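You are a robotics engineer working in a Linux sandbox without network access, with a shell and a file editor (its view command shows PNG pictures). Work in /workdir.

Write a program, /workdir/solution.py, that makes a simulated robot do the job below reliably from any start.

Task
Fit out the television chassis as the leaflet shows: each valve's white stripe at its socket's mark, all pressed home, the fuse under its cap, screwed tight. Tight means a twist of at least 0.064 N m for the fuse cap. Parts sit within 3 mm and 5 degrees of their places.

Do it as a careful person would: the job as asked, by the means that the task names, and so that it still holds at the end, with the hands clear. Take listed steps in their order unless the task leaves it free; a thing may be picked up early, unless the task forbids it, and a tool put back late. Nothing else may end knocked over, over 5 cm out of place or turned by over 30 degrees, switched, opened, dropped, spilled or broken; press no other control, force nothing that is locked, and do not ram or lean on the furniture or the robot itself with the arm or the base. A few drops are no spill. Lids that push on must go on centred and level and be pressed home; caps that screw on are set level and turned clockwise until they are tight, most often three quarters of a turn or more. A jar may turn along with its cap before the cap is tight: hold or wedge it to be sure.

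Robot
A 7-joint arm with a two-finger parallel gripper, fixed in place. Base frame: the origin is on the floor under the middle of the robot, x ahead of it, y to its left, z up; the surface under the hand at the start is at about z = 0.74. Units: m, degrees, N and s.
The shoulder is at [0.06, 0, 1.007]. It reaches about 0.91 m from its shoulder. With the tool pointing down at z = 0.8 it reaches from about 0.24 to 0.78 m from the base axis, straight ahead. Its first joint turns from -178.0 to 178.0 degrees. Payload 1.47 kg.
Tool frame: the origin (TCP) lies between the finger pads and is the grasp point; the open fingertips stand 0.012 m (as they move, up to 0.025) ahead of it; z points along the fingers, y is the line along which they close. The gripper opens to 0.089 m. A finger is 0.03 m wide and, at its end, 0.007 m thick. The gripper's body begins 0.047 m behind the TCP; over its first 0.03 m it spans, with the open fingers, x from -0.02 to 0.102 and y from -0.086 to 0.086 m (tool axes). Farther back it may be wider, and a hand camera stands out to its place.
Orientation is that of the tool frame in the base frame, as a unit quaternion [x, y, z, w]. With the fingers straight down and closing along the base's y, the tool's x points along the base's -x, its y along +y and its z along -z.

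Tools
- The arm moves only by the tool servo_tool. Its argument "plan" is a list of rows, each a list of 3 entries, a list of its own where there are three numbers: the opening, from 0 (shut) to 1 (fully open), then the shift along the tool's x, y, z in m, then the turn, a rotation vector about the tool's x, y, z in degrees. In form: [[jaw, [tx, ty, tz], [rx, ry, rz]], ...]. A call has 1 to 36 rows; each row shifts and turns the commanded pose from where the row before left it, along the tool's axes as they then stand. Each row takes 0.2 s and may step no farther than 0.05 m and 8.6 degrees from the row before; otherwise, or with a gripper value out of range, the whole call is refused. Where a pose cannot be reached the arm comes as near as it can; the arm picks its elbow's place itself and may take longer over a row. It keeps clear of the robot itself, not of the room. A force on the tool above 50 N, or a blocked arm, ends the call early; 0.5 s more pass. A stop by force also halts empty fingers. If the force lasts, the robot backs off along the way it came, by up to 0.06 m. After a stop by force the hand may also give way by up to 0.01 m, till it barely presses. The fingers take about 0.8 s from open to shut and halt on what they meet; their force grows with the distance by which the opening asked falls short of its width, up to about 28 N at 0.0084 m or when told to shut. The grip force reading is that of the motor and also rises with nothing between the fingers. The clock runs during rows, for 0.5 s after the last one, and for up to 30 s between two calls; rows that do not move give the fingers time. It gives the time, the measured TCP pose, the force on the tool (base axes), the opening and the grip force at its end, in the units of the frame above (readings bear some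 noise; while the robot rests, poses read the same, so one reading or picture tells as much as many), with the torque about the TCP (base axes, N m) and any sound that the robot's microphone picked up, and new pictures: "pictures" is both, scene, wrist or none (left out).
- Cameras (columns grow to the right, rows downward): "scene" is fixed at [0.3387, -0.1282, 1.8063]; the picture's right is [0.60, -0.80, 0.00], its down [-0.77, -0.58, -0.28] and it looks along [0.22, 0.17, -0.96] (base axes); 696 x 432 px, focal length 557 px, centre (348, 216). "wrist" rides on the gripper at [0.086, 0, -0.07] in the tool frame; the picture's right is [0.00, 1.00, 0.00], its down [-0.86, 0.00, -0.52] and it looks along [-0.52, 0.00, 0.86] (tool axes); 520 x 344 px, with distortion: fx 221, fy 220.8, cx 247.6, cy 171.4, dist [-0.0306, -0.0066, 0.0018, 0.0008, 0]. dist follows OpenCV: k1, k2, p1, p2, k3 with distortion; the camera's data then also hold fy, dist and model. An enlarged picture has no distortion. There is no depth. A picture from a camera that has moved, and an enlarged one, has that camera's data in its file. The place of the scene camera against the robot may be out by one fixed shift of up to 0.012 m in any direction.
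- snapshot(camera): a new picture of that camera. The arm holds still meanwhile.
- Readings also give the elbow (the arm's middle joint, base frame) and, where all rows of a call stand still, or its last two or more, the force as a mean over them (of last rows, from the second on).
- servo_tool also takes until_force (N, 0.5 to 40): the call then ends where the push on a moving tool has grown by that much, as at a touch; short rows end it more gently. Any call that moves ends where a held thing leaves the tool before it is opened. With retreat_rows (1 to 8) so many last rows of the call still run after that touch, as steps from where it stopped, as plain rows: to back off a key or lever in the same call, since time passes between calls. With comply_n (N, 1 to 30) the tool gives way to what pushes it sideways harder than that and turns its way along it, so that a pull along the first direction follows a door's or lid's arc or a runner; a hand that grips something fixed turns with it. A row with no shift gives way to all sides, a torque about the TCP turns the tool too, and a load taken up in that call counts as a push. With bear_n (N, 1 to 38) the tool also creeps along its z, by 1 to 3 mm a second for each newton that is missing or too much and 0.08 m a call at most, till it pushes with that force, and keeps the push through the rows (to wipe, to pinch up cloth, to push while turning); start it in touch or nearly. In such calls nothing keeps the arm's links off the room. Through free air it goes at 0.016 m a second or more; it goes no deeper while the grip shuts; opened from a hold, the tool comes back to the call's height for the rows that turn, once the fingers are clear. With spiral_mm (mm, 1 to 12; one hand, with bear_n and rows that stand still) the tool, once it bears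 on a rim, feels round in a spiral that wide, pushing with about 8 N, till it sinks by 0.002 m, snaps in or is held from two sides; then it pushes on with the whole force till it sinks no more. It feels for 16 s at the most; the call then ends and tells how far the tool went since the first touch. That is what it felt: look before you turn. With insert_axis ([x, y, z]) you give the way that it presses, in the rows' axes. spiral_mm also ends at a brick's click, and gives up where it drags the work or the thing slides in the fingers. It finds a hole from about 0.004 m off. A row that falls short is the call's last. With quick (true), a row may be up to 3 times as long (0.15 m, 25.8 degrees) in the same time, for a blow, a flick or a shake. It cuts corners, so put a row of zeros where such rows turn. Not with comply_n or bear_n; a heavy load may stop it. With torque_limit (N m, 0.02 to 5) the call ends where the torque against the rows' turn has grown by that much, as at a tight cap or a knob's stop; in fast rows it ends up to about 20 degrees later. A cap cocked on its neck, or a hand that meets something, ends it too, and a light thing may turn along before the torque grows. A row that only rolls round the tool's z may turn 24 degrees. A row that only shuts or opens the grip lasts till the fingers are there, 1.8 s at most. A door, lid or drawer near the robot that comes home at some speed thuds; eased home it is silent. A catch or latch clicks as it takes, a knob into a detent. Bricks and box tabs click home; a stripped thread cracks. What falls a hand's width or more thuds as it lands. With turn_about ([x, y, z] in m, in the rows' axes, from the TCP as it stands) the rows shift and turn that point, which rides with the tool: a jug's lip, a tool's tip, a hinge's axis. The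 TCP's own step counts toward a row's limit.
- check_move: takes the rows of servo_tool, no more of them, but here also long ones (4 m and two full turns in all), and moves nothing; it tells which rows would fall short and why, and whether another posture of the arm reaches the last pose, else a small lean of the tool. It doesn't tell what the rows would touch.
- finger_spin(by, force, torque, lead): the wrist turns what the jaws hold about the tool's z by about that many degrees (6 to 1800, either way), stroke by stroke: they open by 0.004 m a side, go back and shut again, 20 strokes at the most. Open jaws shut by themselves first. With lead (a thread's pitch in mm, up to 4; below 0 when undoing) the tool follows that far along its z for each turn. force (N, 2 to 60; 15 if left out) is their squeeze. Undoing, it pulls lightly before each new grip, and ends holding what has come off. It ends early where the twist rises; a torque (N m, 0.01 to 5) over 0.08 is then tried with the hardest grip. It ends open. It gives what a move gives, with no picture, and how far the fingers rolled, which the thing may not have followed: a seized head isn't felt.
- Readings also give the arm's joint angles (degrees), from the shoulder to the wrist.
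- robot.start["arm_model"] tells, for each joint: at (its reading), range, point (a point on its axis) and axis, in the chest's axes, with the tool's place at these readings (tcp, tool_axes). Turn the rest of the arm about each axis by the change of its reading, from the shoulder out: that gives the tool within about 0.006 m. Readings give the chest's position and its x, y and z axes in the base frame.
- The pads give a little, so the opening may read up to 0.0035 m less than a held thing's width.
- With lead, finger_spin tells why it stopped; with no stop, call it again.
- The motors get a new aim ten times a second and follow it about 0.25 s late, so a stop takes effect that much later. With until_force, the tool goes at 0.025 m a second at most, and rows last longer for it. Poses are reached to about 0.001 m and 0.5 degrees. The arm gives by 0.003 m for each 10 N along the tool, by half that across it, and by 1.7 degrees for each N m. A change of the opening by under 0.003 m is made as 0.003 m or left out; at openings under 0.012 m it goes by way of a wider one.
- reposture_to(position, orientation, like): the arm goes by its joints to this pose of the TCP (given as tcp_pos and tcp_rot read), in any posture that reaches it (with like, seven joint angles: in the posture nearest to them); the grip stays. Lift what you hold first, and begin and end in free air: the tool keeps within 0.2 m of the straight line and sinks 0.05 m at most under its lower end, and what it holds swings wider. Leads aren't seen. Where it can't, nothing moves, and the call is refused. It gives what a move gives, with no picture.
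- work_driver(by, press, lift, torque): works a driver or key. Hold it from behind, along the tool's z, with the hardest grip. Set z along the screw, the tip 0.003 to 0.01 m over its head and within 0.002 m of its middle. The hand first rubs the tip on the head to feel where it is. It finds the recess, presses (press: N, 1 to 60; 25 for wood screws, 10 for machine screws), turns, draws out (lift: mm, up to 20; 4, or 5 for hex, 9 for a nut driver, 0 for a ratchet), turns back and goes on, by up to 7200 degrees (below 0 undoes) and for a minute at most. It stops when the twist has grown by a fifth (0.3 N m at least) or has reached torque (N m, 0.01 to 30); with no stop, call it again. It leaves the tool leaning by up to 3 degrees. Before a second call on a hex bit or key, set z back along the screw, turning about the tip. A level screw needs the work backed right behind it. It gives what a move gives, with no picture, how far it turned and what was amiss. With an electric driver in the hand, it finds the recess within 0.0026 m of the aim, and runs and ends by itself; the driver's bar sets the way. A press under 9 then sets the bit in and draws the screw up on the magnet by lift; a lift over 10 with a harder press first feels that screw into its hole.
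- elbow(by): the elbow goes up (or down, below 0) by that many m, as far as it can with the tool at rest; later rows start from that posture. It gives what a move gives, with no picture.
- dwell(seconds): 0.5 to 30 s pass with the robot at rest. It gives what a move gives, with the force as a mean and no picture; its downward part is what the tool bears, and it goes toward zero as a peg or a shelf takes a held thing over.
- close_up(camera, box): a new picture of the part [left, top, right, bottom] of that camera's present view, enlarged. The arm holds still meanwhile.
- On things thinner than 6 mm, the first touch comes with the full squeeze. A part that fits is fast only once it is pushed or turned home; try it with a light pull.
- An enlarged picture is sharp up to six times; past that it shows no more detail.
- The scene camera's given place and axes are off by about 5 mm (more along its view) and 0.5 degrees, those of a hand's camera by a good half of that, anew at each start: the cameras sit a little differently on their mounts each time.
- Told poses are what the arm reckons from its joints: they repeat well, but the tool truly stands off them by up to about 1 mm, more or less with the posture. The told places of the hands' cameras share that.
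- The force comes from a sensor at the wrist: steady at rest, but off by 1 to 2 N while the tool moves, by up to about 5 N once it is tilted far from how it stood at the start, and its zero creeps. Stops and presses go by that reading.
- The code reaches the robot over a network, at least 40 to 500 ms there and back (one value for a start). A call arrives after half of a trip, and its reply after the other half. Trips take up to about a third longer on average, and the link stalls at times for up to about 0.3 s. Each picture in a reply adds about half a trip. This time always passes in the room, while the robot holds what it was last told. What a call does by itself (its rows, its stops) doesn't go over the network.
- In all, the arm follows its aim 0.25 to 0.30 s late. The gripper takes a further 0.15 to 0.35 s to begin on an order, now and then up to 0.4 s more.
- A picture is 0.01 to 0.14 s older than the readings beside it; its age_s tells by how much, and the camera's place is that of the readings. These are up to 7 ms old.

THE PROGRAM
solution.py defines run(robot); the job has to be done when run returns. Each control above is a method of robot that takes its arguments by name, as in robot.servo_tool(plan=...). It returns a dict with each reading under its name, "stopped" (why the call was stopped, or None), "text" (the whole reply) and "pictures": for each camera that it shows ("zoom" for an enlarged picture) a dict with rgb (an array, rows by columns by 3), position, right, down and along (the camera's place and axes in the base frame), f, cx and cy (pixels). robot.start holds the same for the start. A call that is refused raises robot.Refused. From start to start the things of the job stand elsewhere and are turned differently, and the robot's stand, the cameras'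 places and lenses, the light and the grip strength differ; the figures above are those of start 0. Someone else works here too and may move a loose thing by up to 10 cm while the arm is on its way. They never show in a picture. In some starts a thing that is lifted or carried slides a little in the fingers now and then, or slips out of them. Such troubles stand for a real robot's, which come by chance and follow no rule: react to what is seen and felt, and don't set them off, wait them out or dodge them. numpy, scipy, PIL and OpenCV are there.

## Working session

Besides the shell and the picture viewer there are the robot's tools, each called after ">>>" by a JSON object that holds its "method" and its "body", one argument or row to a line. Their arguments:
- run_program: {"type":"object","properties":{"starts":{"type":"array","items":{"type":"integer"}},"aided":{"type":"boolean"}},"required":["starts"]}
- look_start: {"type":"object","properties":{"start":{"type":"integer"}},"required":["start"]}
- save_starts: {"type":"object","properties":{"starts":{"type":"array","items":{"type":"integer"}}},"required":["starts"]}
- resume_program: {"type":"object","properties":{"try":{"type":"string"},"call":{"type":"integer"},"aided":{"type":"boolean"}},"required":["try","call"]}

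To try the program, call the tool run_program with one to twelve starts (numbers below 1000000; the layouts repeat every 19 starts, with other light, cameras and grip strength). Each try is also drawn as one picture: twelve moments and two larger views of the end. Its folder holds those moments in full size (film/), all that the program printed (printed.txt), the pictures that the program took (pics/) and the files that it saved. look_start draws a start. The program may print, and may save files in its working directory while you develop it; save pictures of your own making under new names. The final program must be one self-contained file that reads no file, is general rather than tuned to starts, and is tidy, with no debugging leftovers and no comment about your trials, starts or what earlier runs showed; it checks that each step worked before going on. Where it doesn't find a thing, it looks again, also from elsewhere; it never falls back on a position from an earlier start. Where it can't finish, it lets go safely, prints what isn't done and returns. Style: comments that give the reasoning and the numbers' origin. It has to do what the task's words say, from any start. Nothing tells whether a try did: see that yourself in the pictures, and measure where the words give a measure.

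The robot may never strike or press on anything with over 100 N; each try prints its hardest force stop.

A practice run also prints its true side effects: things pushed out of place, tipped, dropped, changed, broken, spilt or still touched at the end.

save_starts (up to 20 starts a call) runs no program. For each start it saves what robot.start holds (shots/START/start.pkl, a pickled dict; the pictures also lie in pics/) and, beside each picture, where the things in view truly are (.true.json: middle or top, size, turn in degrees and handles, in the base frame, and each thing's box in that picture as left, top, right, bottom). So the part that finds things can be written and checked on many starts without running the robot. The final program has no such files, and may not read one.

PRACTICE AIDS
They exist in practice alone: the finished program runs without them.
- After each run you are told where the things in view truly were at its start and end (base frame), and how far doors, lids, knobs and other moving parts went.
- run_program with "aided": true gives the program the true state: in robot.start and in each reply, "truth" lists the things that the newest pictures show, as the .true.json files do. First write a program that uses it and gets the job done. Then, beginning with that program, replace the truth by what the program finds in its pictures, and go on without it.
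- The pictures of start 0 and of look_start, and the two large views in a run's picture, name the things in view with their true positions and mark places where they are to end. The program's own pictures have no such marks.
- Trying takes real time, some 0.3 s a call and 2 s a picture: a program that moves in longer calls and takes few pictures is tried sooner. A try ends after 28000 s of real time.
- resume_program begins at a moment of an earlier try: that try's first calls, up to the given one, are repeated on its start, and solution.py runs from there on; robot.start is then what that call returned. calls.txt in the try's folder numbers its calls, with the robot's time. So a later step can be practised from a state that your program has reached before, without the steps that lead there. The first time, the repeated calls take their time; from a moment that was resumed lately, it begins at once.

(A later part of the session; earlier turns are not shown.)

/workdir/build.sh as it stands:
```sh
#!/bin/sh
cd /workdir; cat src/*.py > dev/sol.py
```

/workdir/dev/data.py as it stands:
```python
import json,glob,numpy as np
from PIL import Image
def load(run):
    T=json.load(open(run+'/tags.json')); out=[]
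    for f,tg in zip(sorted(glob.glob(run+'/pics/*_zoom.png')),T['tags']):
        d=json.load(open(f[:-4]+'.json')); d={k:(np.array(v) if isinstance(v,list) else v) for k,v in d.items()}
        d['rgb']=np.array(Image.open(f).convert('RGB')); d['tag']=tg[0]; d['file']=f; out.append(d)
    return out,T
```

```bash
cd /workdir; cat src/40_bench.py dev/tv.py
```

```text
# ---------------------------------------------------------------------------------------------
# The model of the bench, and how its things are found in pictures
# ---------------------------------------------------------------------------------------------

COARSE = (4, 3, 3, 2, 2, 1.5, 1, 1, 0.7, 0.5)  # search widths (mm) from a guess some 5 mm off
FINE = (1.5, 1, 1, 0.7, 0.5, 0.4, 0.3, 0.3)
FLAT = np.eye(6)[[0, 1, 5]]  # motions of a thing that stays on its level
LEVEL = np.eye(6)[[0, 1, 2, 5]]


def rest_turns(kind):
    """Orientations that a loose part may have: on either end, lying, or propped up."""
    turns = [np.eye(3), turn(Y, 180)]
    for tilt, step in ((90, 15), (28, 45), (62, 45)):
        turns += [turn(Z, a) @ turn(Y, tilt) for a in range(0, 360, step)]
    if kind is SELECTOR:  # the only part that is not round
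        turns += [turn(Z, a) for a in range(20, 180, 20)]
        turns += [turn(Z, a) @ turn(Y, 180) for a in range(20, 180, 20)]
        turns += [turn(Z, a) @ turn(X, 90) for a in range(0, 360, 20)]
    return np.array(turns)


def lowest(kind, R):
    """How far the part reaches below its middle in the orientations R."""
    solids = kind.shape.solids
    up = R[..., 2, None, :]
    lean = np.hypot(up[..., 0], up[..., 1])
    across = np.where(solids.round, solids.half[:, 0] * lean,
                      dot(np.abs(up[..., :2]), solids.half[:, :2]))
    along = dot(up, kind.middle - solids.poses[:, :3, 3]) + np.abs(up[..., 2]) * solids.half[:, 2]
    return (across + along).max(-1)


def overlap(a, b):
    """Whether two parts claim the same room: the core of one lies inside the other."""
    def inside(one, other):
        core = np.linspace(one.kind.bottom + 4 * MM, one.kind.top - 4 * MM, 9)[:, None] * Z
        return other.solids.distances(apply(one.T, core)).min() < -1.5 * MM
    return norm(a.middle - b.middle) < a.kind.size + b.kind.size and (inside(a, b) or inside(b, a))


class Bench:
    """Where everything is believed to be."""

    def __init__(self):
        self.optics = Optics()
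        self.chassis = self.table = self.mat = self.rack = self.block = self.leaflet = None
        self.parts = []

    @property
    def fixtures(self):
        things = self.table, self.mat, self.rack, self.block, self.chassis, self.leaflet
        return [thing for thing in things if thing]

    def solids(self, *without):
        return solids_of(body for body in self.fixtures + self.parts if body not in without)

    def seat_pose(self, kind, number):
        return self.chassis.T @ shift(np.array(SEATS[kind][number]) * MM)

    def move_chassis(self, T):
        """Give the chassis a new pose; what is seated on it goes along."""
        for part in self.parts:
            if part.seat is not None:
                part.T = T @ inverse(self.chassis.T) @ part.T
        self.chassis.T = T

    def spot_chassis(self, view, heights):
        """The chassis's pose from one picture, or None. Every red spot is tried as the red
        socket at every turn; colours count against the grey between the sockets."""
        hues = view.hues()
        paint = CHASSIS.paint[CHASSIS.paint[:, 5] > 0.9]
        colours = paint[:, 7].astype(int)
        plain = colours == COLOUR_NAMES.index("chassis")
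        mean, spread = self.optics.colours[colours].transpose(1, 0, 2)
        red = cv2.blur(hues[..., 0] + hues[..., 1], (3, 3))
        rows, columns = np.nonzero(red > max(np.median(red) + 0.4, red.max() - 0.6))
        pixels = 2 * np.c_[columns, rows][::len(rows) // 150 + 1] + 0.5
        socket = np.array(SEATS[FAT][0]) * MM
        turns = turn(Z, np.arange(0, 360, 2.0))[:, None]
        best, best_score = None, 0.45
        for height in heights if len(pixels) else ():
            poses = (pose(turns, view.on_plane(pixels, height + socket[2])) @ shift(-socket))
            poses = poses.reshape(-1, 4, 4)
            seen = hues[view.cells(apply(poses, paint[:, :3]))]
            off = (seen - seen[:, plain].mean(1, keepdims=True) - mean) / spread
            scores = (1 / (1 + dot(off, off) / 12)) @ (paint[:, 6] / paint[:, 6].sum())
            if scores.max() > best_score:
                best, best_score = poses[scores.argmax()], scores.max()
        return best

    def calibrate(self, views):
        """Fit the chassis and the camera's mount together, then take the grey's hue.
        Returns the mean support of the chassis's edges."""
        nothing = solids_of([])
        fit(self.chassis, views, nothing, (8, 6, 6), LEVEL)
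        fit(self.chassis, views, nothing, (6, 5) + COARSE + FINE, LEVEL, with_mount=True)
        plain = CHASSIS.paint[CHASSIS.paint[:, 7] == COLOUR_NAMES.index("chassis"), :3]
        points = apply(self.chassis.T, plain)
        hues = np.concatenate([view.hues()[view.cells(points[view.shows(points)])]
                               for view in views])
        self.optics.grey += np.median(hues[:, :2], axis=0)
        top = self.chassis.T[2, 3] - CHASSIS_HEIGHT - MAT_HEIGHT
        self.table = Body(TABLE, shift([0.6, 0, top]))
        return edge_support(self.chassis, views, nothing).mean()

    def area(self, step, centre=None, radius=None):
        """A grid of table points: round a place, or all that lie near enough to the chassis."""
        if centre is None:
            centre, half = self.chassis.middle, np.array([0.36, 0.62])
        else:
            half = np.array([radius, radius])
        xy = centre[:2] + grid(*(np.arange(-h, h, step) for h in half))
        return np.c_[xy, np.full(len(xy), self.table.T[2, 3])]

    def find_slab(self, views, shape, colour, height):
        """The mat, rack or block: the patch of its colour whose outline has the right size."""
        points = self.area(4 * MM) + height * Z
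        mask = mosaic(views, points, [COLOUR_NAMES.index(colour)]) > 0.55
        mask = mask.reshape(len(np.unique(points[:, 0])), -1).astype(np.uint8)
        mask = cv2.morphologyEx(mask, cv2.MORPH_OPEN, np.ones((2, 2)))
        count, labels = cv2.connectedComponents(cv2.dilate(mask, np.ones((5, 5))))
        size = 2 * shape.solids.half[0, :2]
        best, best_error = None, 0.05
        for label in range(1, count):
            patch = points[((labels == label) & (mask > 0)).ravel(), :2].astype(np.float32)
            centre, sides, yaw = cv2.minAreaRect(patch)
            for found, quarter in ((sides, 0), (sides[::-1], 90)):
                if norm(size - found) < best_error:
                    best_error = norm(size - found)
                    yaw_near_chassis = azimuth(self.chassis.T[:3, 0])
                    yaw_near_chassis += wrap(2 * (yaw + quarter - yaw_near_chassis)) / 2
                    best = pose(turn(Z, yaw_near_chassis), [*centre, points[0, 2]])
        if best is None:
            return None
        body = fit(Body(shape, best), views, self.solids(), (8, 6) + COARSE, FLAT)
        return body if edge_support(body, views, self.solids(), 1).mean() > 0.3 else None

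    def find_leaflet(self, views):
        """The leaflet: paper just inside its lower corners and edge, no paper outside them."""
        inside = np.r_[grid([0.006], np.linspace(-0.2, 0.2, 9), [0]),
                       grid((0.04, 0.08, 0.12), (-0.204, 0.204), [0])]
        outside = inside + np.r_[np.tile([-0.016, 0, 0], (9, 1)), inside[9:] * Y * 0.08]
        places = self.area(8 * MM) + 4 * MM * Z
        places = places[apply(inverse(self.mat.T), places)[:, 0] > 0.1]
        paper = [COLOUR_NAMES.index("paper")]
        places = places[mosaic(views, places + 0.01 * (X + Z), paper) > 0.4]
        yaws = azimuth(self.mat.T[:3, 0]) + np.arange(-12, 13, 2.0)
        poses = pose(turn(Z, yaws)[:, None] @ turn(Y, -LEAFLET_SLOPE), places).reshape(-1, 4, 4)
        if not len(poses):
            return None
        inner, outer = (mosaic(views, apply(poses, probes).reshape(-1, 3), paper)
                        for probes in (inside, outside))
        scores = (inner - outer).reshape(len(poses), -1).mean(1)
        body = fit(Body(LEAFLET, poses[scores.argmax()]), views, self.solids(), (6,) + COARSE, FLAT)
        return body if scores.max() > 0.3 else None

    def find_fixtures(self, views):
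        """Fill in the fixtures that are still missing; True if all are then known."""
        self.mat = self.mat or self.find_slab(views, MAT, "mat", MAT_HEIGHT)
        height = MAT_HEIGHT + WOOD_HEIGHT
        self.rack = self.rack or self.find_slab(views, RACK, "wood", height)
        self.block = self.block or self.find_slab(views, BLOCK, "wood", height)
        if self.mat:
            self.leaflet = self.leaflet or self.find_leaflet(views)
        return len(self.fixtures) == 6

    def guesses(self, kind, views, centre, radius):
        """The likeliest poses of a kind by colour alone, each in another place or turn."""
        places = self.area(np.clip(kind.width / 7, 2 * MM, 4 * MM), centre, radius)
        ground = self.mat.solids.top(places, places[:, 2])
        raised = solids_of([self.rack, self.block, self.chassis]).top(places, ground)
        places = np.r_[np.c_[places[:, :2], ground], np.c_[places[:, :2], raised][raised > ground]]
        turns = rest_turns(kind)
        drops = np.round(lowest(kind, turns) / (4 * MM)) * 4 * MM
        colours = [c for c in np.unique(kind.shape.paint[:, 7]).astype(int)
                   if COLOUR_NAMES[c] != "hole"]
        taken = self.solids(self.rack, self.block) if kind is FUSE else self.solids()
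        poses = [np.zeros((0, 4, 4))]
        for drop in np.unique(drops):
            middles = places + drop * Z
            middles = middles[mosaic(views, middles, colours) > 0.55]
            if len(middles):
                middles = middles[taken.distances(middles).min(0) > MM]
                middles = middles[mosaic(views, middles, colours, self.leaflet.solids) > 0.55]
                poses.append((pose(turns[drops == drop, None], middles)
                              @ shift(-kind.middle)).reshape(-1, 4, 4))
        poses = np.concatenate(poses)
        scores = colour_match(kind.shape, poses, views)
        middles = apply(poses, kind.middle)[:, 0]
        while len(poses) and scores.max() > 0.4:
            best = scores.argmax()
            yield part_at(kind, poses[best])
            similar = (norm(middles - middles[best]) < 0.5 * kind.size + 2 * MM) & \
                (np.abs(poses[:, :3, 2] @ poses[best, :3, 2]) > 0.8)
            scores[similar] = 0

    def rate(self, part, views, others):
        """How well a part explains the pictures, from 0 to 1: edges and colours both count."""
        solids = Solids.join([others, part.solids])
        return np.sqrt(edge_support(part, views, others).mean()
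                       * colour_match(part.shape, part.T[None], views, solids)[0])

    def settle_ends(self, part, views, others, spreads):
        """Fit a part both ways round; return the better fit and by how much it is better."""
        both = [fit(one, views, others, spreads) for one in (part.flipped(), part)]
        if part.kind in VALVES or part.kind is SELECTOR:  # their ends differ in colour
            votes = [100 * self.rate(one, views, others) for one in both]
        else:  # only the rings of bores and holes tell
            votes = [(edge_support(one, views, others) - 0.5).sum() for one in both]
        return both[int(votes[1] >= votes[0])], abs(votes[1] - votes[0])

    def missing(self, kind):
        return kind.count - sum(part.kind is kind for part in self.parts)

    def find_parts(self, views, centre=None, radius=None):
        """Search the views for the parts that are missing. Large kinds come first, so that a
        piece of a large part is not taken for a small one."""
        for kinds in ((FAT, TALL, SHORT, CAN), (SELECTOR, KNOB, FUSE_CAP), (TOP_CAP,), (FUSE,)):
            others, rated = self.solids(), []
            for kind in (kind for kind in kinds if self.missing(kind)):
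                guesses = self.guesses(kind, views, centre, radius)
                for part in itertools.islice(guesses, 6 + 3 * self.missing(kind)):
                    near = sorted((view for view in views if view.shows(part.middle, 15)),
                                  key=lambda view: norm(view.eye - part.middle) / view.f)[:5]
                    fit(part, near, others, COARSE[::2])
                    if len(near) > 1 and self.rate(part, near, others) > 0.3:
                        part, _ = self.settle_ends(part, near, others, COARSE[3:])
                        rated.append((self.rate(part, near, others), part))
            for rating, part in sorted(rated, key=lambda entry: -entry[0]):
                part.rating = rating
                if (rating > 0.45 and self.missing(part.kind)
                        and not any(overlap(part, other) for other in self.parts)):
                    self.parts.append(part)
            self.debug = getattr(self, 'debug', []) + rated
        return not any(self.missing(kind) for kind in KINDS)


import sys,time,glob,pickle; sys.path.insert(0,'dev')
from sol import *
from data import load
from PIL import Image
np.set_printoptions(suppress=True,linewidth=170,precision=2)
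NAME={'tall valve':TALL,'short valve':SHORT,'fat valve':FAT,'screening can':CAN,'valve top cap':TOP_CAP,'fuse cap':FUSE_CAP,'round knob':KNOB,'cartridge fuse':FUSE,'voltage selector':SELECTOR}
def draw(view,bodies,solids,scale=1):
    im=cv2.resize((255*(view.rgb/255.)**.75).astype(np.uint8),None,fx=scale,fy=scale,interpolation=cv2.INTER_CUBIC)
    for b in bodies:
        ch=visible_edges(b,view,solids)
        if not len(ch): continue
        P,N,o,w=match_edges(b,view,ch,.5*MM)
        for uv,ww in zip(view.project(P),w):
            cv2.circle(im,tuple(np.round(((uv+.5)*scale-.5)*16).astype(int).tolist()),12,(int(255*(1-ww)),int(255*ww),60),-1,cv2.LINE_AA,4)
    return im
def sheet(ims,cols,out='dev/m.png'):
    h=max(i.shape[0] for i in ims);w=max(i.shape[1] for i in ims)
    W=np.zeros((h*((len(ims)+cols-1)//cols),w*cols,3),np.uint8)
    for k,i in enumerate(ims): W[k//cols*h:k//cols*h+i.shape[0],k%cols*w:k%cols*w+i.shape[1]]=i
    Image.fromarray(W).save(out)
def setup(run,v=True):
    P,T=load(run); b=Bench(); t=time.time()
    V=lambda tag:[View(p,b.optics) for p in P if p['tag']==tag]
    Tc=b.spot_chassis(V('high')[0],(.766,.786,.806))
    b.chassis=Body(CHASSIS,Tc); t1=time.time()-t; cal=V('cal'); s=b.calibrate(cal)
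    e,o=pickle.load(open(run+'/cal.pkl','rb'))
    if v: print(run[5:],'spot',Tc[:3,3]*1e3-[566,78,786]-T['o']@np.eye(3)*1e3,'%.1f'%azimuth(Tc[:3,0]),'fit',b.chassis.T[:3,3]*1e3-[566,78,786]-o*1e3,'%.2f'%azimuth(b.chassis.T[:3,0]),'sup %.2f'%s,'mount',(b.optics.mount[:3]-e[:3])*1e3,np.degrees(b.optics.mount[3:]-e[3:]),b.optics.grey,'%.1f %.1f'%(t1,time.time()-t))
    return b,V,T,cal
RUNS=sorted(glob.glob('runs/00[78]*'))
if __name__=='__main__':
    for run in RUNS: b,V,T,cal=setup(run)
    sheet([draw(v,[b.chassis],b.solids(),1.5) for v in cal[:4]],2)
```

```bash
cd /workdir; cat dev/base.py dev/e3.py dev/e9.py dev/data.py dev/ba2.py
```

```text
import numpy as np, pickle, time
from scipy.spatial.transform import Rotation as Rot
from PIL import Image
DOWN = np.diag([-1.,1.,-1.])
def rz(a): return Rot.from_euler('z',a,degrees=True).as_matrix()
def ry(a): return Rot.from_euler('y',a,degrees=True).as_matrix()
def rx(a): return Rot.from_euler('x',a,degrees=True).as_matrix()
class Arm:
    def __init__(s, robot):
        s.r=robot; s.take(robot.start); s.jaw=1.0; s.n=0
    def take(s,r):
        if 'tcp_pos' in r:
            s.last=r; s.p=np.array(r['tcp_pos']); s.R=Rot.from_quat(r['tcp_rot']).as_matrix()
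        return r
    def rows(s,p,R,jaw,step=0.045,turn=8.):
        p=np.array(p,float)
        rv=Rot.from_matrix(s.R.T@R).as_rotvec(degrees=True)
        n=max(1,int(np.ceil(max(np.linalg.norm(p-s.p)/step,np.linalg.norm(rv)/turn))))
        out=[];Rc=s.R
        for i in range(n):
            out.append([jaw,(Rc.T@(p-s.p)/n).tolist(),(rv/n).tolist()])
            Rc=Rc@Rot.from_rotvec(rv/n,degrees=True).as_matrix()
        return out
    def go(s,p,R=None,jaw=None,step=0.045,turn=8.,v=True,**kw):
        if R is None: R=s.R
        if jaw is not None: s.jaw=jaw
        rows=s.rows(p,R,s.jaw,step,turn)
        for i in range(0,len(rows),36):
            r=s.take(s.r.servo_tool(plan=rows[i:i+36],**kw))
        if v: print('go',np.round(p,4),'err mm',np.round((s.p-p)*1e3,2),'deg',np.round(Rot.from_matrix(s.R@R.T).as_rotvec(degrees=True),2),'F',r['wrist_force'],'w',r['grip_width'],r['stopped'],r['clock'])
        return r
    def grip(s,w):
        s.jaw=float(np.clip(w/0.0889,0,1))
        r=s.take(s.r.servo_tool(plan=[[s.jaw,[0,0,0],[0,0,0]]]))
        print('grip',w,r['grip_width'],r['finger_force'],r['wrist_force'],r['clock'])
        return r
    def save(s,name,pic,r=None):
        d=dict(pic); d['tcp']=s.p; d['R']=s.R
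        if r is not None: d['truth']=r.get('truth')
        pickle.dump(d,open(name+'.pkl','wb')); Image.fromarray(pic['rgb']).save(name+'.png')
    def snap(s,name,cam='wrist'):
        r=s.r.snapshot(camera=cam); pic=r['pictures'][cam]; s.save(name,pic,r); return pic
    def zoom(s,name,box,cam='wrist'):
        W,H=(520,344) if cam=='wrist' else (696,432); box=np.clip(box,0,[W-12,H-12,W,H]); box[2:]=np.maximum(box[2:],box[:2]+12)
        r=s.r.close_up(camera=cam,box=[int(b) for b in box]); pic=r['pictures']['zoom']; s.save(name,pic,r); return pic
    def zoom_at(s,name,P,half,cam='wrist'):
        if cam=='wrist':
            q=s.R.T@(np.array(P)-s.p)-[0.086,0,-0.07]
            c=np.array([[0,1,0],[-.856,0,-.517],[-.517,0,.856]])@q
            u,v,h=247.6+221*c[0]/c[2],171.4+221*c[1]/c[2],221*half/c[2]
        else:
            k=s.r.start['pictures']['scene'] if not hasattr(s,'sc') else s.sc
            c=np.array([k['right'],k['down'],k['along']])@(np.array(P)-k['position'])
            u,v,h=k['cx']+k['f']*c[0]/c[2],k['cy']+k['f']*c[1]/c[2],k['f']*half/c[2]
        return s.zoom(name,[u-h*1.5,v-h,u+h*1.5,v+h],cam)
def look(P,az,el,d):
    """tool pose with the camera d from P, looking along azimuth az, el degrees down"""
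    R=rz(az)@ry(-(90-el-31.1))@DOWN
    along=R@[-.517,0,.856]
    return np.array(P)-along*d-R@[0.086,0,-0.07],R
R0=np.diag([1.,-1.,-1.])
class Kin:
    def __init__(s,start):
        m=start['arm_model']; C=np.array(start['chest axes']).T; c=np.array(start['chest position'])
        s.q0=np.radians(m['at']); s.lim=np.radians(m['range'])
        s.pt=np.array(m['point'])@C.T+c; s.ax=np.array(m['axis'])@C.T; s.ax/=np.linalg.norm(s.ax,axis=1)[:,None]
        s.tcp=np.array(start['tcp_pos']); s.R=Rot.from_quat(start['tcp_rot']).as_matrix()
    def fk(s,q):
        n=len(q); R=np.tile(np.eye(3),(n,1,1)); t=np.zeros((n,3)); P=[];A=[]
        for j in range(7):
            a=R@s.ax[j]; p=R@s.pt[j]+t; P.append(p);A.append(a)
            Q=Rot.from_rotvec(a*(q[:,j]-s.q0[j])[:,None]).as_matrix()
            R=Q@R; t=np.einsum('nij,nj->ni',Q,t-p)+p
        return R@s.tcp+t,R@s.R,np.stack(P,1),np.stack(A,1)
    def ik(s,p,R,q=None,it=25):
        p=np.atleast_2d(p); R=R.reshape(-1,3,3)
        if q is None:
            q=np.zeros((len(p),7)); q[:,0]=np.arctan2(p[:,1],p[:,0]); q[:,1]=.3;q[:,3]=1.6;q[:,5]=1.3
            x=R[:,:,0]; z=R[:,:,2]
            un=Rot.from_rotvec(np.cross(z,[0,0,-1.])*(np.arccos(np.clip(-z[:,2],-1,1))/np.maximum(1e-6,np.hypot(z[:,0],z[:,1])))[:,None]).apply(x)
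            q[:,6]=(q[:,0]-np.arctan2(un[:,1],un[:,0])+np.pi)%(2*np.pi)-np.pi
        for i in range(it):
            pp,RR,P,A=s.fk(q)
            e=np.c_[p-pp,.3*Rot.from_matrix(R@RR.transpose(0,2,1)).as_rotvec()]
            J=np.concatenate([np.cross(A,pp[:,None]-P),.3*A],2).transpose(0,2,1).copy()
            J[:,:,2]=0
            d=(J.transpose(0,2,1)@np.linalg.solve(J@J.transpose(0,2,1)+1e-4*np.eye(6),e[...,None]))[...,0]
            q=q+d*np.minimum(1,.4/np.abs(d).max(1,keepdims=True).clip(1e-9))
        return q,np.linalg.norm(e,axis=1)
class Arm2(Arm):
    def __init__(s,robot):
        Arm.__init__(s,robot); s.k=Kin(robot.start); s.cp,s.cR=s.p.copy(),s.R.copy()
    def jump(s,p,R):
        q,e=s.k.ik(np.array(p,float),R)
        r=s.take(s.r.reposture_to(position=list(map(float,p)),orientation=Rot.from_matrix(R).as_quat().tolist(),like=np.degrees(q[0]).tolist()))
        s.cp,s.cR=np.array(p,float),R
        print('jump',np.round(np.degrees(q[0])),e,r['joint angles'],np.round((s.p-p)*1e3,2),r['clock'])
    def rows(s,p,R,jaw,step=0.045,turn=8.):
        p=np.array(p,float)
        rv=Rot.from_matrix(s.cR.T@R).as_rotvec(degrees=True)
        n=max(1,int(np.ceil(max(np.linalg.norm(p-s.cp)/step,np.linalg.norm(rv)/turn))))
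        out=[];Rc=s.cR
        for i in range(n):
            out.append([jaw,(Rc.T@(p-s.cp)/n).tolist(),(rv/n).tolist()])
            Rc=Rc@Rot.from_rotvec(rv/n,degrees=True).as_matrix()
        s.cp,s.cR=p,R
        return out
    def hold(s,n=2):
        r=s.take(s.r.servo_tool(plan=[[s.jaw,[0,0,0],[0,0,0]]]*n))
        print('  hold err',np.round((s.p-s.cp)*1e3,2),np.round(Rot.from_matrix(s.R@s.cR.T).as_rotvec(degrees=True),2),r['wrist_force'],r['joint angles'],r['clock'])
        return r
import json
def cam_pose(C,az,tilt):
    R=rz(az)@ry(-tilt)@R0
    return np.array(C)-R@[0.086,0,-0.07],R
def run(robot):
    a=Arm2(robot); t=time.time(); tags=[]
    tr=robot.start['truth']
    seen={}
    def go(p,R):
        q,e=a.k.ik(np.array(p,float),R); t0=a.last['clock']
        try:
            r=a.take(robot.reposture_to(position=list(map(float,p)),orientation=Rot.from_matrix(R).as_quat().tolist(),like=np.degrees(q[0]).tolist()))
            a.cp,a.cR=np.array(p,float),R
            d=np.abs(np.array(r['joint angles'])-np.degrees(q[0])).max()
            if d>12 or np.linalg.norm(a.p-p)>0.002: log.append(('dev',np.round(np.degrees(q[0])).tolist(),r['joint angles'],np.round((a.p-p)*1e3,1).tolist()))
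        except robot.Refused as x: log.append(('refused',str(x),e))
    log=[]
    def shot(tag,box):
        box=np.clip(box,0,[508,332,520,344]); box[2:]=np.maximum(box[2:],box[:2]+12)
        r=robot.close_up(camera='wrist',box=[int(b) for b in box]); tags.append([tag,a.last['tcp_pos'],a.last['tcp_rot'],r.get('truth')])
    def at(tag,P,half):
        q=a.R.T@(np.array(P)-a.p)-[0.086,0,-0.07]
        c=np.array([[0,1,0],[-.856,0,-.517],[-.517,0,.856]])@q
        u,v,h=247.6+221*c[0]/c[2],171.4+221*c[1]/c[2],221*half/c[2]
        shot(tag,np.array([u-h*1.5,v-h,u+h*1.5,v+h]))
    s=[x for x in tr if x['name']=='short valve' and x['tilt']==0]
    o=np.array(max(s,key=lambda x:x['centre'][0])['centre'])-[0.624,0.31,0.783]
    p,R=cam_pose([0.55,0.0,1.22],0,22); a.jump(p,R); shot('high',np.array([0,0,520,344])); shot('high',np.array([93,0,403,205]))
    C0=np.array([0.585,0.06,0.795])+o
    for az,tilt,d in [(0,0,(0,0)),(0,40,(0,0)),(90,25,(0,0)),(150,10,(0,0)),(0,-15,(0,0)),(-90,25,(0,0)),(-150,10,(0,0))]:
        R=rz(az)@ry(-tilt)@R0; ray=R@[-.284,0,.959]; C=C0-ray*0.25
        if 0: go(a.cp,rz(az*.6)@R0)
        go(C-R@[0.086,0,-0.07],R); at('cal',C0,0.085)
        if 0: go(a.cp,rz(az*.3)@R0)
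    for i,dx in enumerate((-0.18,0,0.16)):
        for dy in np.linspace(-0.48,0.48,7)[::1-2*(i%2)]:
            C=C0+[dx,dy,0]; C[2]=1.10; r=np.hypot(C[0]-.06,C[1]); az=np.degrees(np.arctan2(C[1],C[0]-.06)); tilt=16.5
            if r>0.78: tilt+=np.degrees(np.arctan2(r-.78,.36)); C[:2]=[.06,0]+(C[:2]-[.06,0])*.78/r
            go(*cam_pose(C,az*.5,tilt)); shot('survey',np.array([93,0,403,205]))
    things={}
    for tg in tags:
        for x in tg[3] or []: things[(x['name'],tuple(np.round(x['centre'],2)))]=x
    things=sorted(things.values(),key=lambda x:-x['centre'][1])
    for k,x in enumerate(things):
        P=np.array(x['centre']); az0=np.degrees(np.arctan2(P[1],P[0]-.06)); r=np.hypot(P[0]-.06,P[1])
        for lean,da in ((0,0),(32,130),(32,-130)):
            v=rz(az0+da)@[np.sin(np.radians(lean)),0,np.cos(np.radians(lean))]
            C=P+v*0.24; 
            if np.hypot(C[0]-.06,C[1])>0.8: C[:2]=[.06,0]+(C[:2]-[.06,0])*.8/np.hypot(C[0]-.06,C[1])
            C[2]=max(C[2],0.99)
            ray=(P-C)/np.linalg.norm(P-C); Rb=rz(az0)@ry(-16.5)@R0
            w=np.cross([0,0,-1],ray); R=Rot.from_rotvec(w/max(1e-9,np.linalg.norm(w))*np.arcsin(np.linalg.norm(w))*.8).as_matrix()@Rb
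            go(C-R@[0.086,0,-0.07],R); at(f'part{k}',P,max(x['size'])*.5+0.022)
    json.dump({'tags':[g[:3] for g in tags],'things':things,'o':o.tolist()},open('tags.json','w'))
    json.dump([str(l) for l in log],open('log.json','w'),indent=0); print(len(things),len(log),time.time()-t)
def run(robot):
    a=Arm2(robot); t=time.time()
    Z=lambda n:[[a.jaw,[0,0,0],[0,0,0]]]*n
    def show(tag,r):
        print(tag,'p %.1f %.1f %.1f'%tuple(a.p*1e3),np.round(Rot.from_matrix(a.R@a.RR.T).as_rotvec(degrees=True),1),r['wrist_force'],r['ft_torque'],r['grip_width'],r.get('heard') or '')
    def jump(p,R):
        q,e=a.k.ik(np.array(p,float),R); a.RR=R
        try:
            a.take(robot.reposture_to(position=list(map(float,p)),orientation=Rot.from_matrix(R).as_quat().tolist(),like=np.degrees(q[0]).tolist())); a.cp,a.cR=np.array(p,float),R
        except robot.Refused: print('refused',p,e,np.degrees(q).round(),a.last['joint angles']); a.go(p,R,v=False)
    def grip(w):
        a.jaw=float(np.clip(w/.0889,0,1)); return a.take(robot.servo_tool(plan=Z(1)))
    def step(p,R):
        return a.take(robot.servo_tool(plan=a.rows(p,R,a.jaw)+Z(2)))
    def press(fmax,df=3.):
        F0=np.array(a.last['mean force']); R=a.RR; Q=rz(np.degrees(np.arctan2(a.p[1],a.p[0]-.06)))
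        C=Q@np.array([[.6,0,.32],[0,.8,0],[.32,0,.65]])@Q.T*1e-3; F=np.zeros(3)
        for i in range(30):
            if F[2]<1: d=np.array([0,0,-.0012])+C@(F*[1,1,0])*.7
            else: d=-C@np.array([-F[0]*.8,-F[1]*.8,df])
            r=step(a.cp+d,Rot.from_rotvec(.7*Rot.from_matrix(R@a.R.T).as_rotvec()).as_matrix()@a.cR); F=np.array(r['mean force'])-F0; show('  s',r)
            if F[2]>fmax: break
        for i in range(2):
            r=step(a.cp+C@(F*.8),R); F=np.array(r['mean force'])-F0
        show(' off',r)
    def move(name,src,dst,zg,zt,dia,R=R0,R2=R0,bear=25,off=(0,0),h=.93):
        print('==',name)
        src=np.array(src,float); dst=np.array(dst,float)+off
        grip(dia+.016)
        jump([*src,.89],R); a.go([*src,zg],v=False); a.take(robot.servo_tool(plan=Z(1))); show('grip',grip(0))
        a.go([*src,.89],v=False); a.go([*(src*.9),.95],v=False); jump([*dst,.95],R2); a.go([*dst,zt],v=False); show('over',a.take(robot.servo_tool(plan=Z(2))))
        press(bear)
        show('open',grip(dia+.014)); a.go([*dst,.96],R2,v=False)
        R=ry(-50)@R0; P=np.array([*dst,.82]); jump(P-(R@[-.284,0,.959])*.3-R@[.086,0,-.07],R); a.zoom_at(name,P,.07)
        jump([.5,0,1.0],R0)
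    tr=robot.start['truth']
    if any(x['name']=='fat valve' and x['tilt']==0 for x in tr):
        move('fat',(.688,.33),(.632,.035),.762+.050,.7975+.050+.014,.038,R=rz(25)@R0,R2=rz(25)@R0,bear=28)
        move('top',(.708,-.243),(.632,.035),.748+.027,.7975+.086+.027+.002,.018,bear=20)
    else:
        move('v0',(.496,.31),(.564,-.067),.762+.036,.7975+.036+.014,.027,bear=28)
        move('v4',(.496,.38),(.564,-.001),.762+.036,.7975+.036+.014,.027,R2=rz(6)@R0,bear=28)
        move('v8',(.56,.38),(.564,.067),.762+.036,.7975+.036+.014,.027,R2=rz(20)@R0,bear=22)
    print(time.time()-t)
import json,glob,numpy as np
from PIL import Image
def load(run):
    T=json.load(open(run+'/tags.json')); out=[]
    for f,tg in zip(sorted(glob.glob(run+'/pics/*_zoom.png')),T['tags']):
        d=json.load(open(f[:-4]+'.json')); d={k:(np.array(v) if isinstance(v,list) else v) for k,v in d.items()}
        d['rgb']=np.array(Image.open(f).convert('RGB')); d['tag']=tg[0]; d['file']=f; out.append(d)
    return out,T
import sys; sys.path.insert(0,'dev')
from rect import *
from data import load
from scipy.optimize import least_squares
from scipy.spatial.transform import Rotation as Rot
def cam(pic,e):
    d=dict(pic); A=np.array([pic['right'],pic['down'],pic['along']])
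    d['position']=pic['position']+e[:3]@A
    d['right'],d['down'],d['along']=Rot.from_rotvec(e[3:6]).as_matrix().T@A
    d['cx']=pic['cx']-.5; d['cy']=pic['cy']-.5
    return d
def patch(pic,P,h,s):
    g=np.arange(-h,h+1e-9,1/s)
    m=proj(pic,P+np.stack(np.broadcast_arrays(g[:,None],g[None,:],0),-1)).astype(np.float32)
    return cv2.remap(np.log(pic['rgb'].min(2).astype(np.float32)+10),m[...,0],m[...,1],cv2.INTER_LINEAR,borderValue=np.nan),g
def marks(pic,X):
    tot=0
    for P in X:
        im,g=patch(pic,P,0.022,2000); ok=np.isfinite(im); im=np.nan_to_num(im,nan=5.6)
        th=cv2.morphologyEx(cv2.GaussianBlur(im,(0,0),2),cv2.MORPH_TOPHAT,np.ones((13,13)))*ok
        tot=tot+np.minimum(th,1)
    i,j=np.unravel_index(tot.argmax(),tot.shape); sh=np.array([g[i],g[j],0]); out=[]
    for k,P in enumerate(X):
        c=P+sh
        for it in range(2):
            im,g=patch(pic,c,0.0036,10000)
            if not np.isfinite(im).all(): break
            im=np.exp(im); lo,hi=np.percentile(im,[30,95]); w=np.clip((im-lo)/(hi-lo+1e-6)*2.5-.75,0,1)
            if hi<1.3*lo: break
            c=c+np.array([w.sum(1)@g,w.sum(0)@g,0])/w.sum()
        else: out.append((k,proj(pic,c)))
    return out
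if __name__=='__main__':
  for run in sys.argv[1:]:
    P,T=load(run); pics=[p for p in P if p['tag']=='cal']
    S=[(0.564,0.135),(0.564,0.067),(0.564,-0.001),(0.564,-0.067),(0.632,0.085),(0.632,-0.001),(0.632,-0.067)]
    X=np.array([[x-0.013,y,0.7995] for x,y in S])+T['o']; X0=X.copy(); e=np.zeros(6)
    place=lambda v:(X0-X0.mean(0))@Rot.from_euler('z',v[3]).as_matrix().T+X0.mean(0)+v[:3]
    for it in range(2):
        obs=[(k,j,uv) for k,p in enumerate(pics) for j,uv in marks(cam(p,e),X)]
        def res(v):
            cs=[cam(p,v[:6]) for p in pics]; XX=place(v[6:])
            return np.concatenate([(proj(cs[k],XX[j])-uv)/cs[k]['f']*((XX[j]-cs[k]['position'])@cs[k]['along'])*1e3 for k,j,uv in obs]+[v[:3]*10])
        r=least_squares(res,np.r_[e,0,0,0,0],loss='soft_l1',f_scale=.3,x_scale=1e-3)
        e=r.x[:6]; X=place(r.x[6:])
    D=(X-X0)*1e3
    print(run,len(obs),'rms %.2f'%(np.sqrt(np.median(r.fun**2))*1.48),np.round(e[:3]*1e3,2),np.round(np.degrees(e[3:6]),2),'off',np.round(D.mean(0),2),np.round(D.std(0),2))
    f=r.fun[:-3].reshape(-1,2); K=np.array([o[0] for o in obs])
    print('   ',*[np.round(np.median(f[K==k],0),2) for k in set(K)])
    pickle.dump((e,D.mean(0)/1e3+T['o']),open(run+'/cal.pkl','wb'))
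```

View /workdir/start0/pics/000_scene.png

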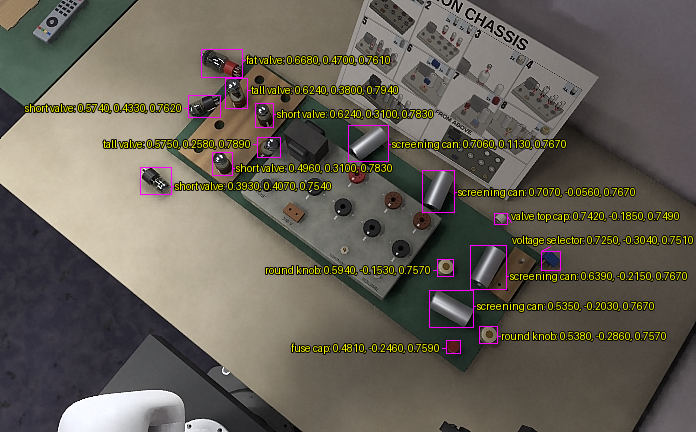

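```bash
cd /workdir; ./build.sh; python dev/tv.py; python dev/ba2.py runs/008_start9 runs/008_start2 runs/007_start0; python - <<'E'
import json
T=json.load(open('runs/008_start9/tags.json'))
for k,x in enumerate(T['things']): print(k,{a:b for a,b in x.items() if a!='box' and a!='boxes'})
E
```

```text
007_start0 spot [  3.05  -6.08 -20.  ] 2.0 fit [0.3  0.2  0.74] -0.54 sup 0.71 mount [-0.32 -0.03  0.88] [0.01 0.03 0.17] [-0.02 -0.11] 0.6 0.8
007_start3 spot [  0.63   2.23 -20.  ] 2.0 fit [-0.3   0.14  0.57] -0.03 sup 0.74 mount [-0.2   0.99  1.49] [ 0.26 -0.05  0.33] [ 0.05 -0.17] 0.5 0.7
008_start12 spot [  4.78   1.04 -20.  ] 2.0 fit [-0.88 -0.11  1.07] 0.41 sup 0.61 mount [-0.78  1.87  1.  ] [ 0.43 -0.01  0.66] [ 0.   -0.15] 0.5 0.7
008_start14 spot [ 2.17 -7.47  0.  ] 2.0 fit [-0.18  0.1   0.65] 0.05 sup 0.77 mount [-0.32  0.55  1.35] [0.17 0.06 0.05] [ 0.01 -0.09] 0.4 0.6
008_start2 spot [  2.71  -5.45 -20.  ] 0.0 fit [0.06 0.23 0.7 ] -0.46 sup 0.66 mount [-0.79  0.8   1.12] [0.21 0.09 0.34] [-0.   -0.08] 0.5 0.7
008_start7 spot [  2.89  -1.97 -20.  ] 2.0 fit [-0.02  0.13  0.72] -0.09 sup 0.72 mount [-0.53  0.5   1.16] [0.14 0.11 0.06] [-0.02 -0.1 ] 0.4 0.6
008_start8 spot [  7.36 -11.02 -20.  ] 0.0 fit [-0.58 -0.07  0.66] 0.65 sup 0.73 mount [-0.65  0.69  1.27] [ 0.18  0.18 -0.1 ] [ 0.05 -0.16] 0.4 0.7
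008_start9 spot [ -0.3   -2.88 -20.  ] 2.0 fit [0.1  0.15 0.49] -0.20 sup 0.76 mount [-0.02  0.31  1.36] [ 0.11 -0.01  0.06] [ 0.02 -0.05] 0.6 0.8
runs/008_start9 40 rms 0.13 [ 1.82  0.87 -5.46] [0.09 0.03 0.28] off [ 0.6  -0.38 -1.72] [0.21 0.1  0.  ]
    [-0.   -0.02] [-0.03 -0.08] [-0.14  0.06] [-0.1  -0.02] [ 0.12 -0.02] [0.16 0.01] [0.02 0.19]
runs/008_start2 39 rms 0.15 [-2.6   0.88 -5.07] [-0.08  0.14  0.02] off [ 0.12 -0.27 -1.98] [0.21 0.1  0.  ]
    [-0.   -0.07] [-0.08 -0.01] [-0.08 -0.09] [-0.12  0.17] [ 0.03 -0.1 ] [-0.03  0.04] [ 0.34 -0.05]
runs/007_start0 38 rms 0.18 [-2.09 -0.34 -1.6 ] [-0.11 -0.08  0.46] off [ 0.69  0.16 -1.91] [0.48 0.23 0.  ]
    [0.03 0.14] [-0.08  0.01] [-0.33 -0.14] [0.19 0.11] [ 0.03 -0.16] [ 0.02 -0.19] [-0.04  0.06]
0 {'name': 'fat valve', 'centre': [0.767, 0.483, 0.766], 'size': [0.038, 0.038, 0.098], 'yaw': -145.0, 'tilt': 90, 'foot_top_z': [0.743, 0.79]}
1 {'name': 'tall valve', 'centre': [0.68, 0.482, 0.763], 'size': [0.029, 0.029, 0.089], 'yaw': -93.0, 'tilt': 90, 'foot_top_z': [0.744, 0.781]}
2 {'name': 'short valve', 'centre': [0.391, 0.474, 0.754], 'size': [0.029, 0.029, 0.067], 'yaw': -170.0, 'tilt': 92, 'foot_top_z': [0.736, 0.773]}
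3 {'name': 'short valve', 'centre': [0.61, 0.43, 0.783], 'size': [0.029, 0.029, 0.067], 'yaw': -90.0, 'tilt': 0, 'foot_top_z': [0.75, 0.817]}
4 {'name': 'short valve', 'centre': [0.471, 0.37, 0.754], 'size': [0.029, 0.029, 0.067], 'yaw': -178.0, 'tilt': 92, 'foot_top_z': [0.736, 0.772]}
5 {'name': 'short valve', 'centre': [0.674, 0.36, 0.783], 'size': [0.029, 0.029, 0.067], 'yaw': -30.0, 'tilt': 0, 'foot_top_z': [0.75, 0.817]}
6 {'name': 'tall valve', 'centre': [0.61, 0.36, 0.794], 'size': [0.029, 0.029, 0.089], 'yaw': -140.0, 'tilt': 0, 'foot_top_z': [0.75, 0.839]}
7 {'name': 'screening can', 'centre': [0.762, -0.002, 0.767], 'size': [0.038, 0.038, 0.073], 'yaw': 14.0, 'tilt': 90, 'foot_top_z': [0.748, 0.786]}
8 {'name': 'screening can', 'centre': [0.612, -0.087, 0.784], 'size': [0.038, 0.038, 0.073], 'yaw': -90.0, 'tilt': 0, 'foot_top_z': [0.748, 0.821]}
9 {'name': 'screening can', 'centre': [0.682, -0.087, 0.784], 'size': [0.038, 0.038, 0.073], 'yaw': -90.0, 'tilt': 0, 'foot_top_z': [0.748, 0.821]}
10 {'name': 'round knob', 'centre': [0.542, -0.087, 0.757], 'size': [0.03, 0.03, 0.019], 'yaw': -90.0, 'tilt': 0, 'foot_top_z': [0.748, 0.767]}
11 {'name': 'valve top cap', 'centre': [0.761, -0.135, 0.756], 'size': [0.018, 0.018, 0.016], 'yaw': -14.0, 'tilt': 0, 'foot_top_z': [0.748, 0.764]}
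12 {'name': 'round knob', 'centre': [0.526, -0.14, 0.757], 'size': [0.03, 0.03, 0.019], 'yaw': 152.0, 'tilt': 0, 'foot_top_z': [0.748, 0.767]}
13 {'name': 'screening can', 'centre': [0.658, -0.154, 0.767], 'size': [0.038, 0.038, 0.073], 'yaw': 60.0, 'tilt': 90, 'foot_top_z': [0.748, 0.786]}
14 {'name': 'cartridge fuse', 'centre': [0.737, -0.21, 0.764], 'size': [0.006, 0.006, 0.032], 'yaw': -90.0, 'tilt': 0, 'foot_top_z': [0.748, 0.78]}
15 {'name': 'voltage selector', 'centre': [0.631, -0.212, 0.755], 'size': [0.028, 0.014, 0.03], 'yaw': 19.0, 'tilt': 90, 'foot_top_z': [0.748, 0.762]}
16 {'name': 'fuse cap', 'centre': [0.546, -0.253, 0.751], 'size': [0.022, 0.022, 0.022], 'yaw': -2.0, 'tilt': 0, 'foot_top_z': [0.74, 0.762]}
```

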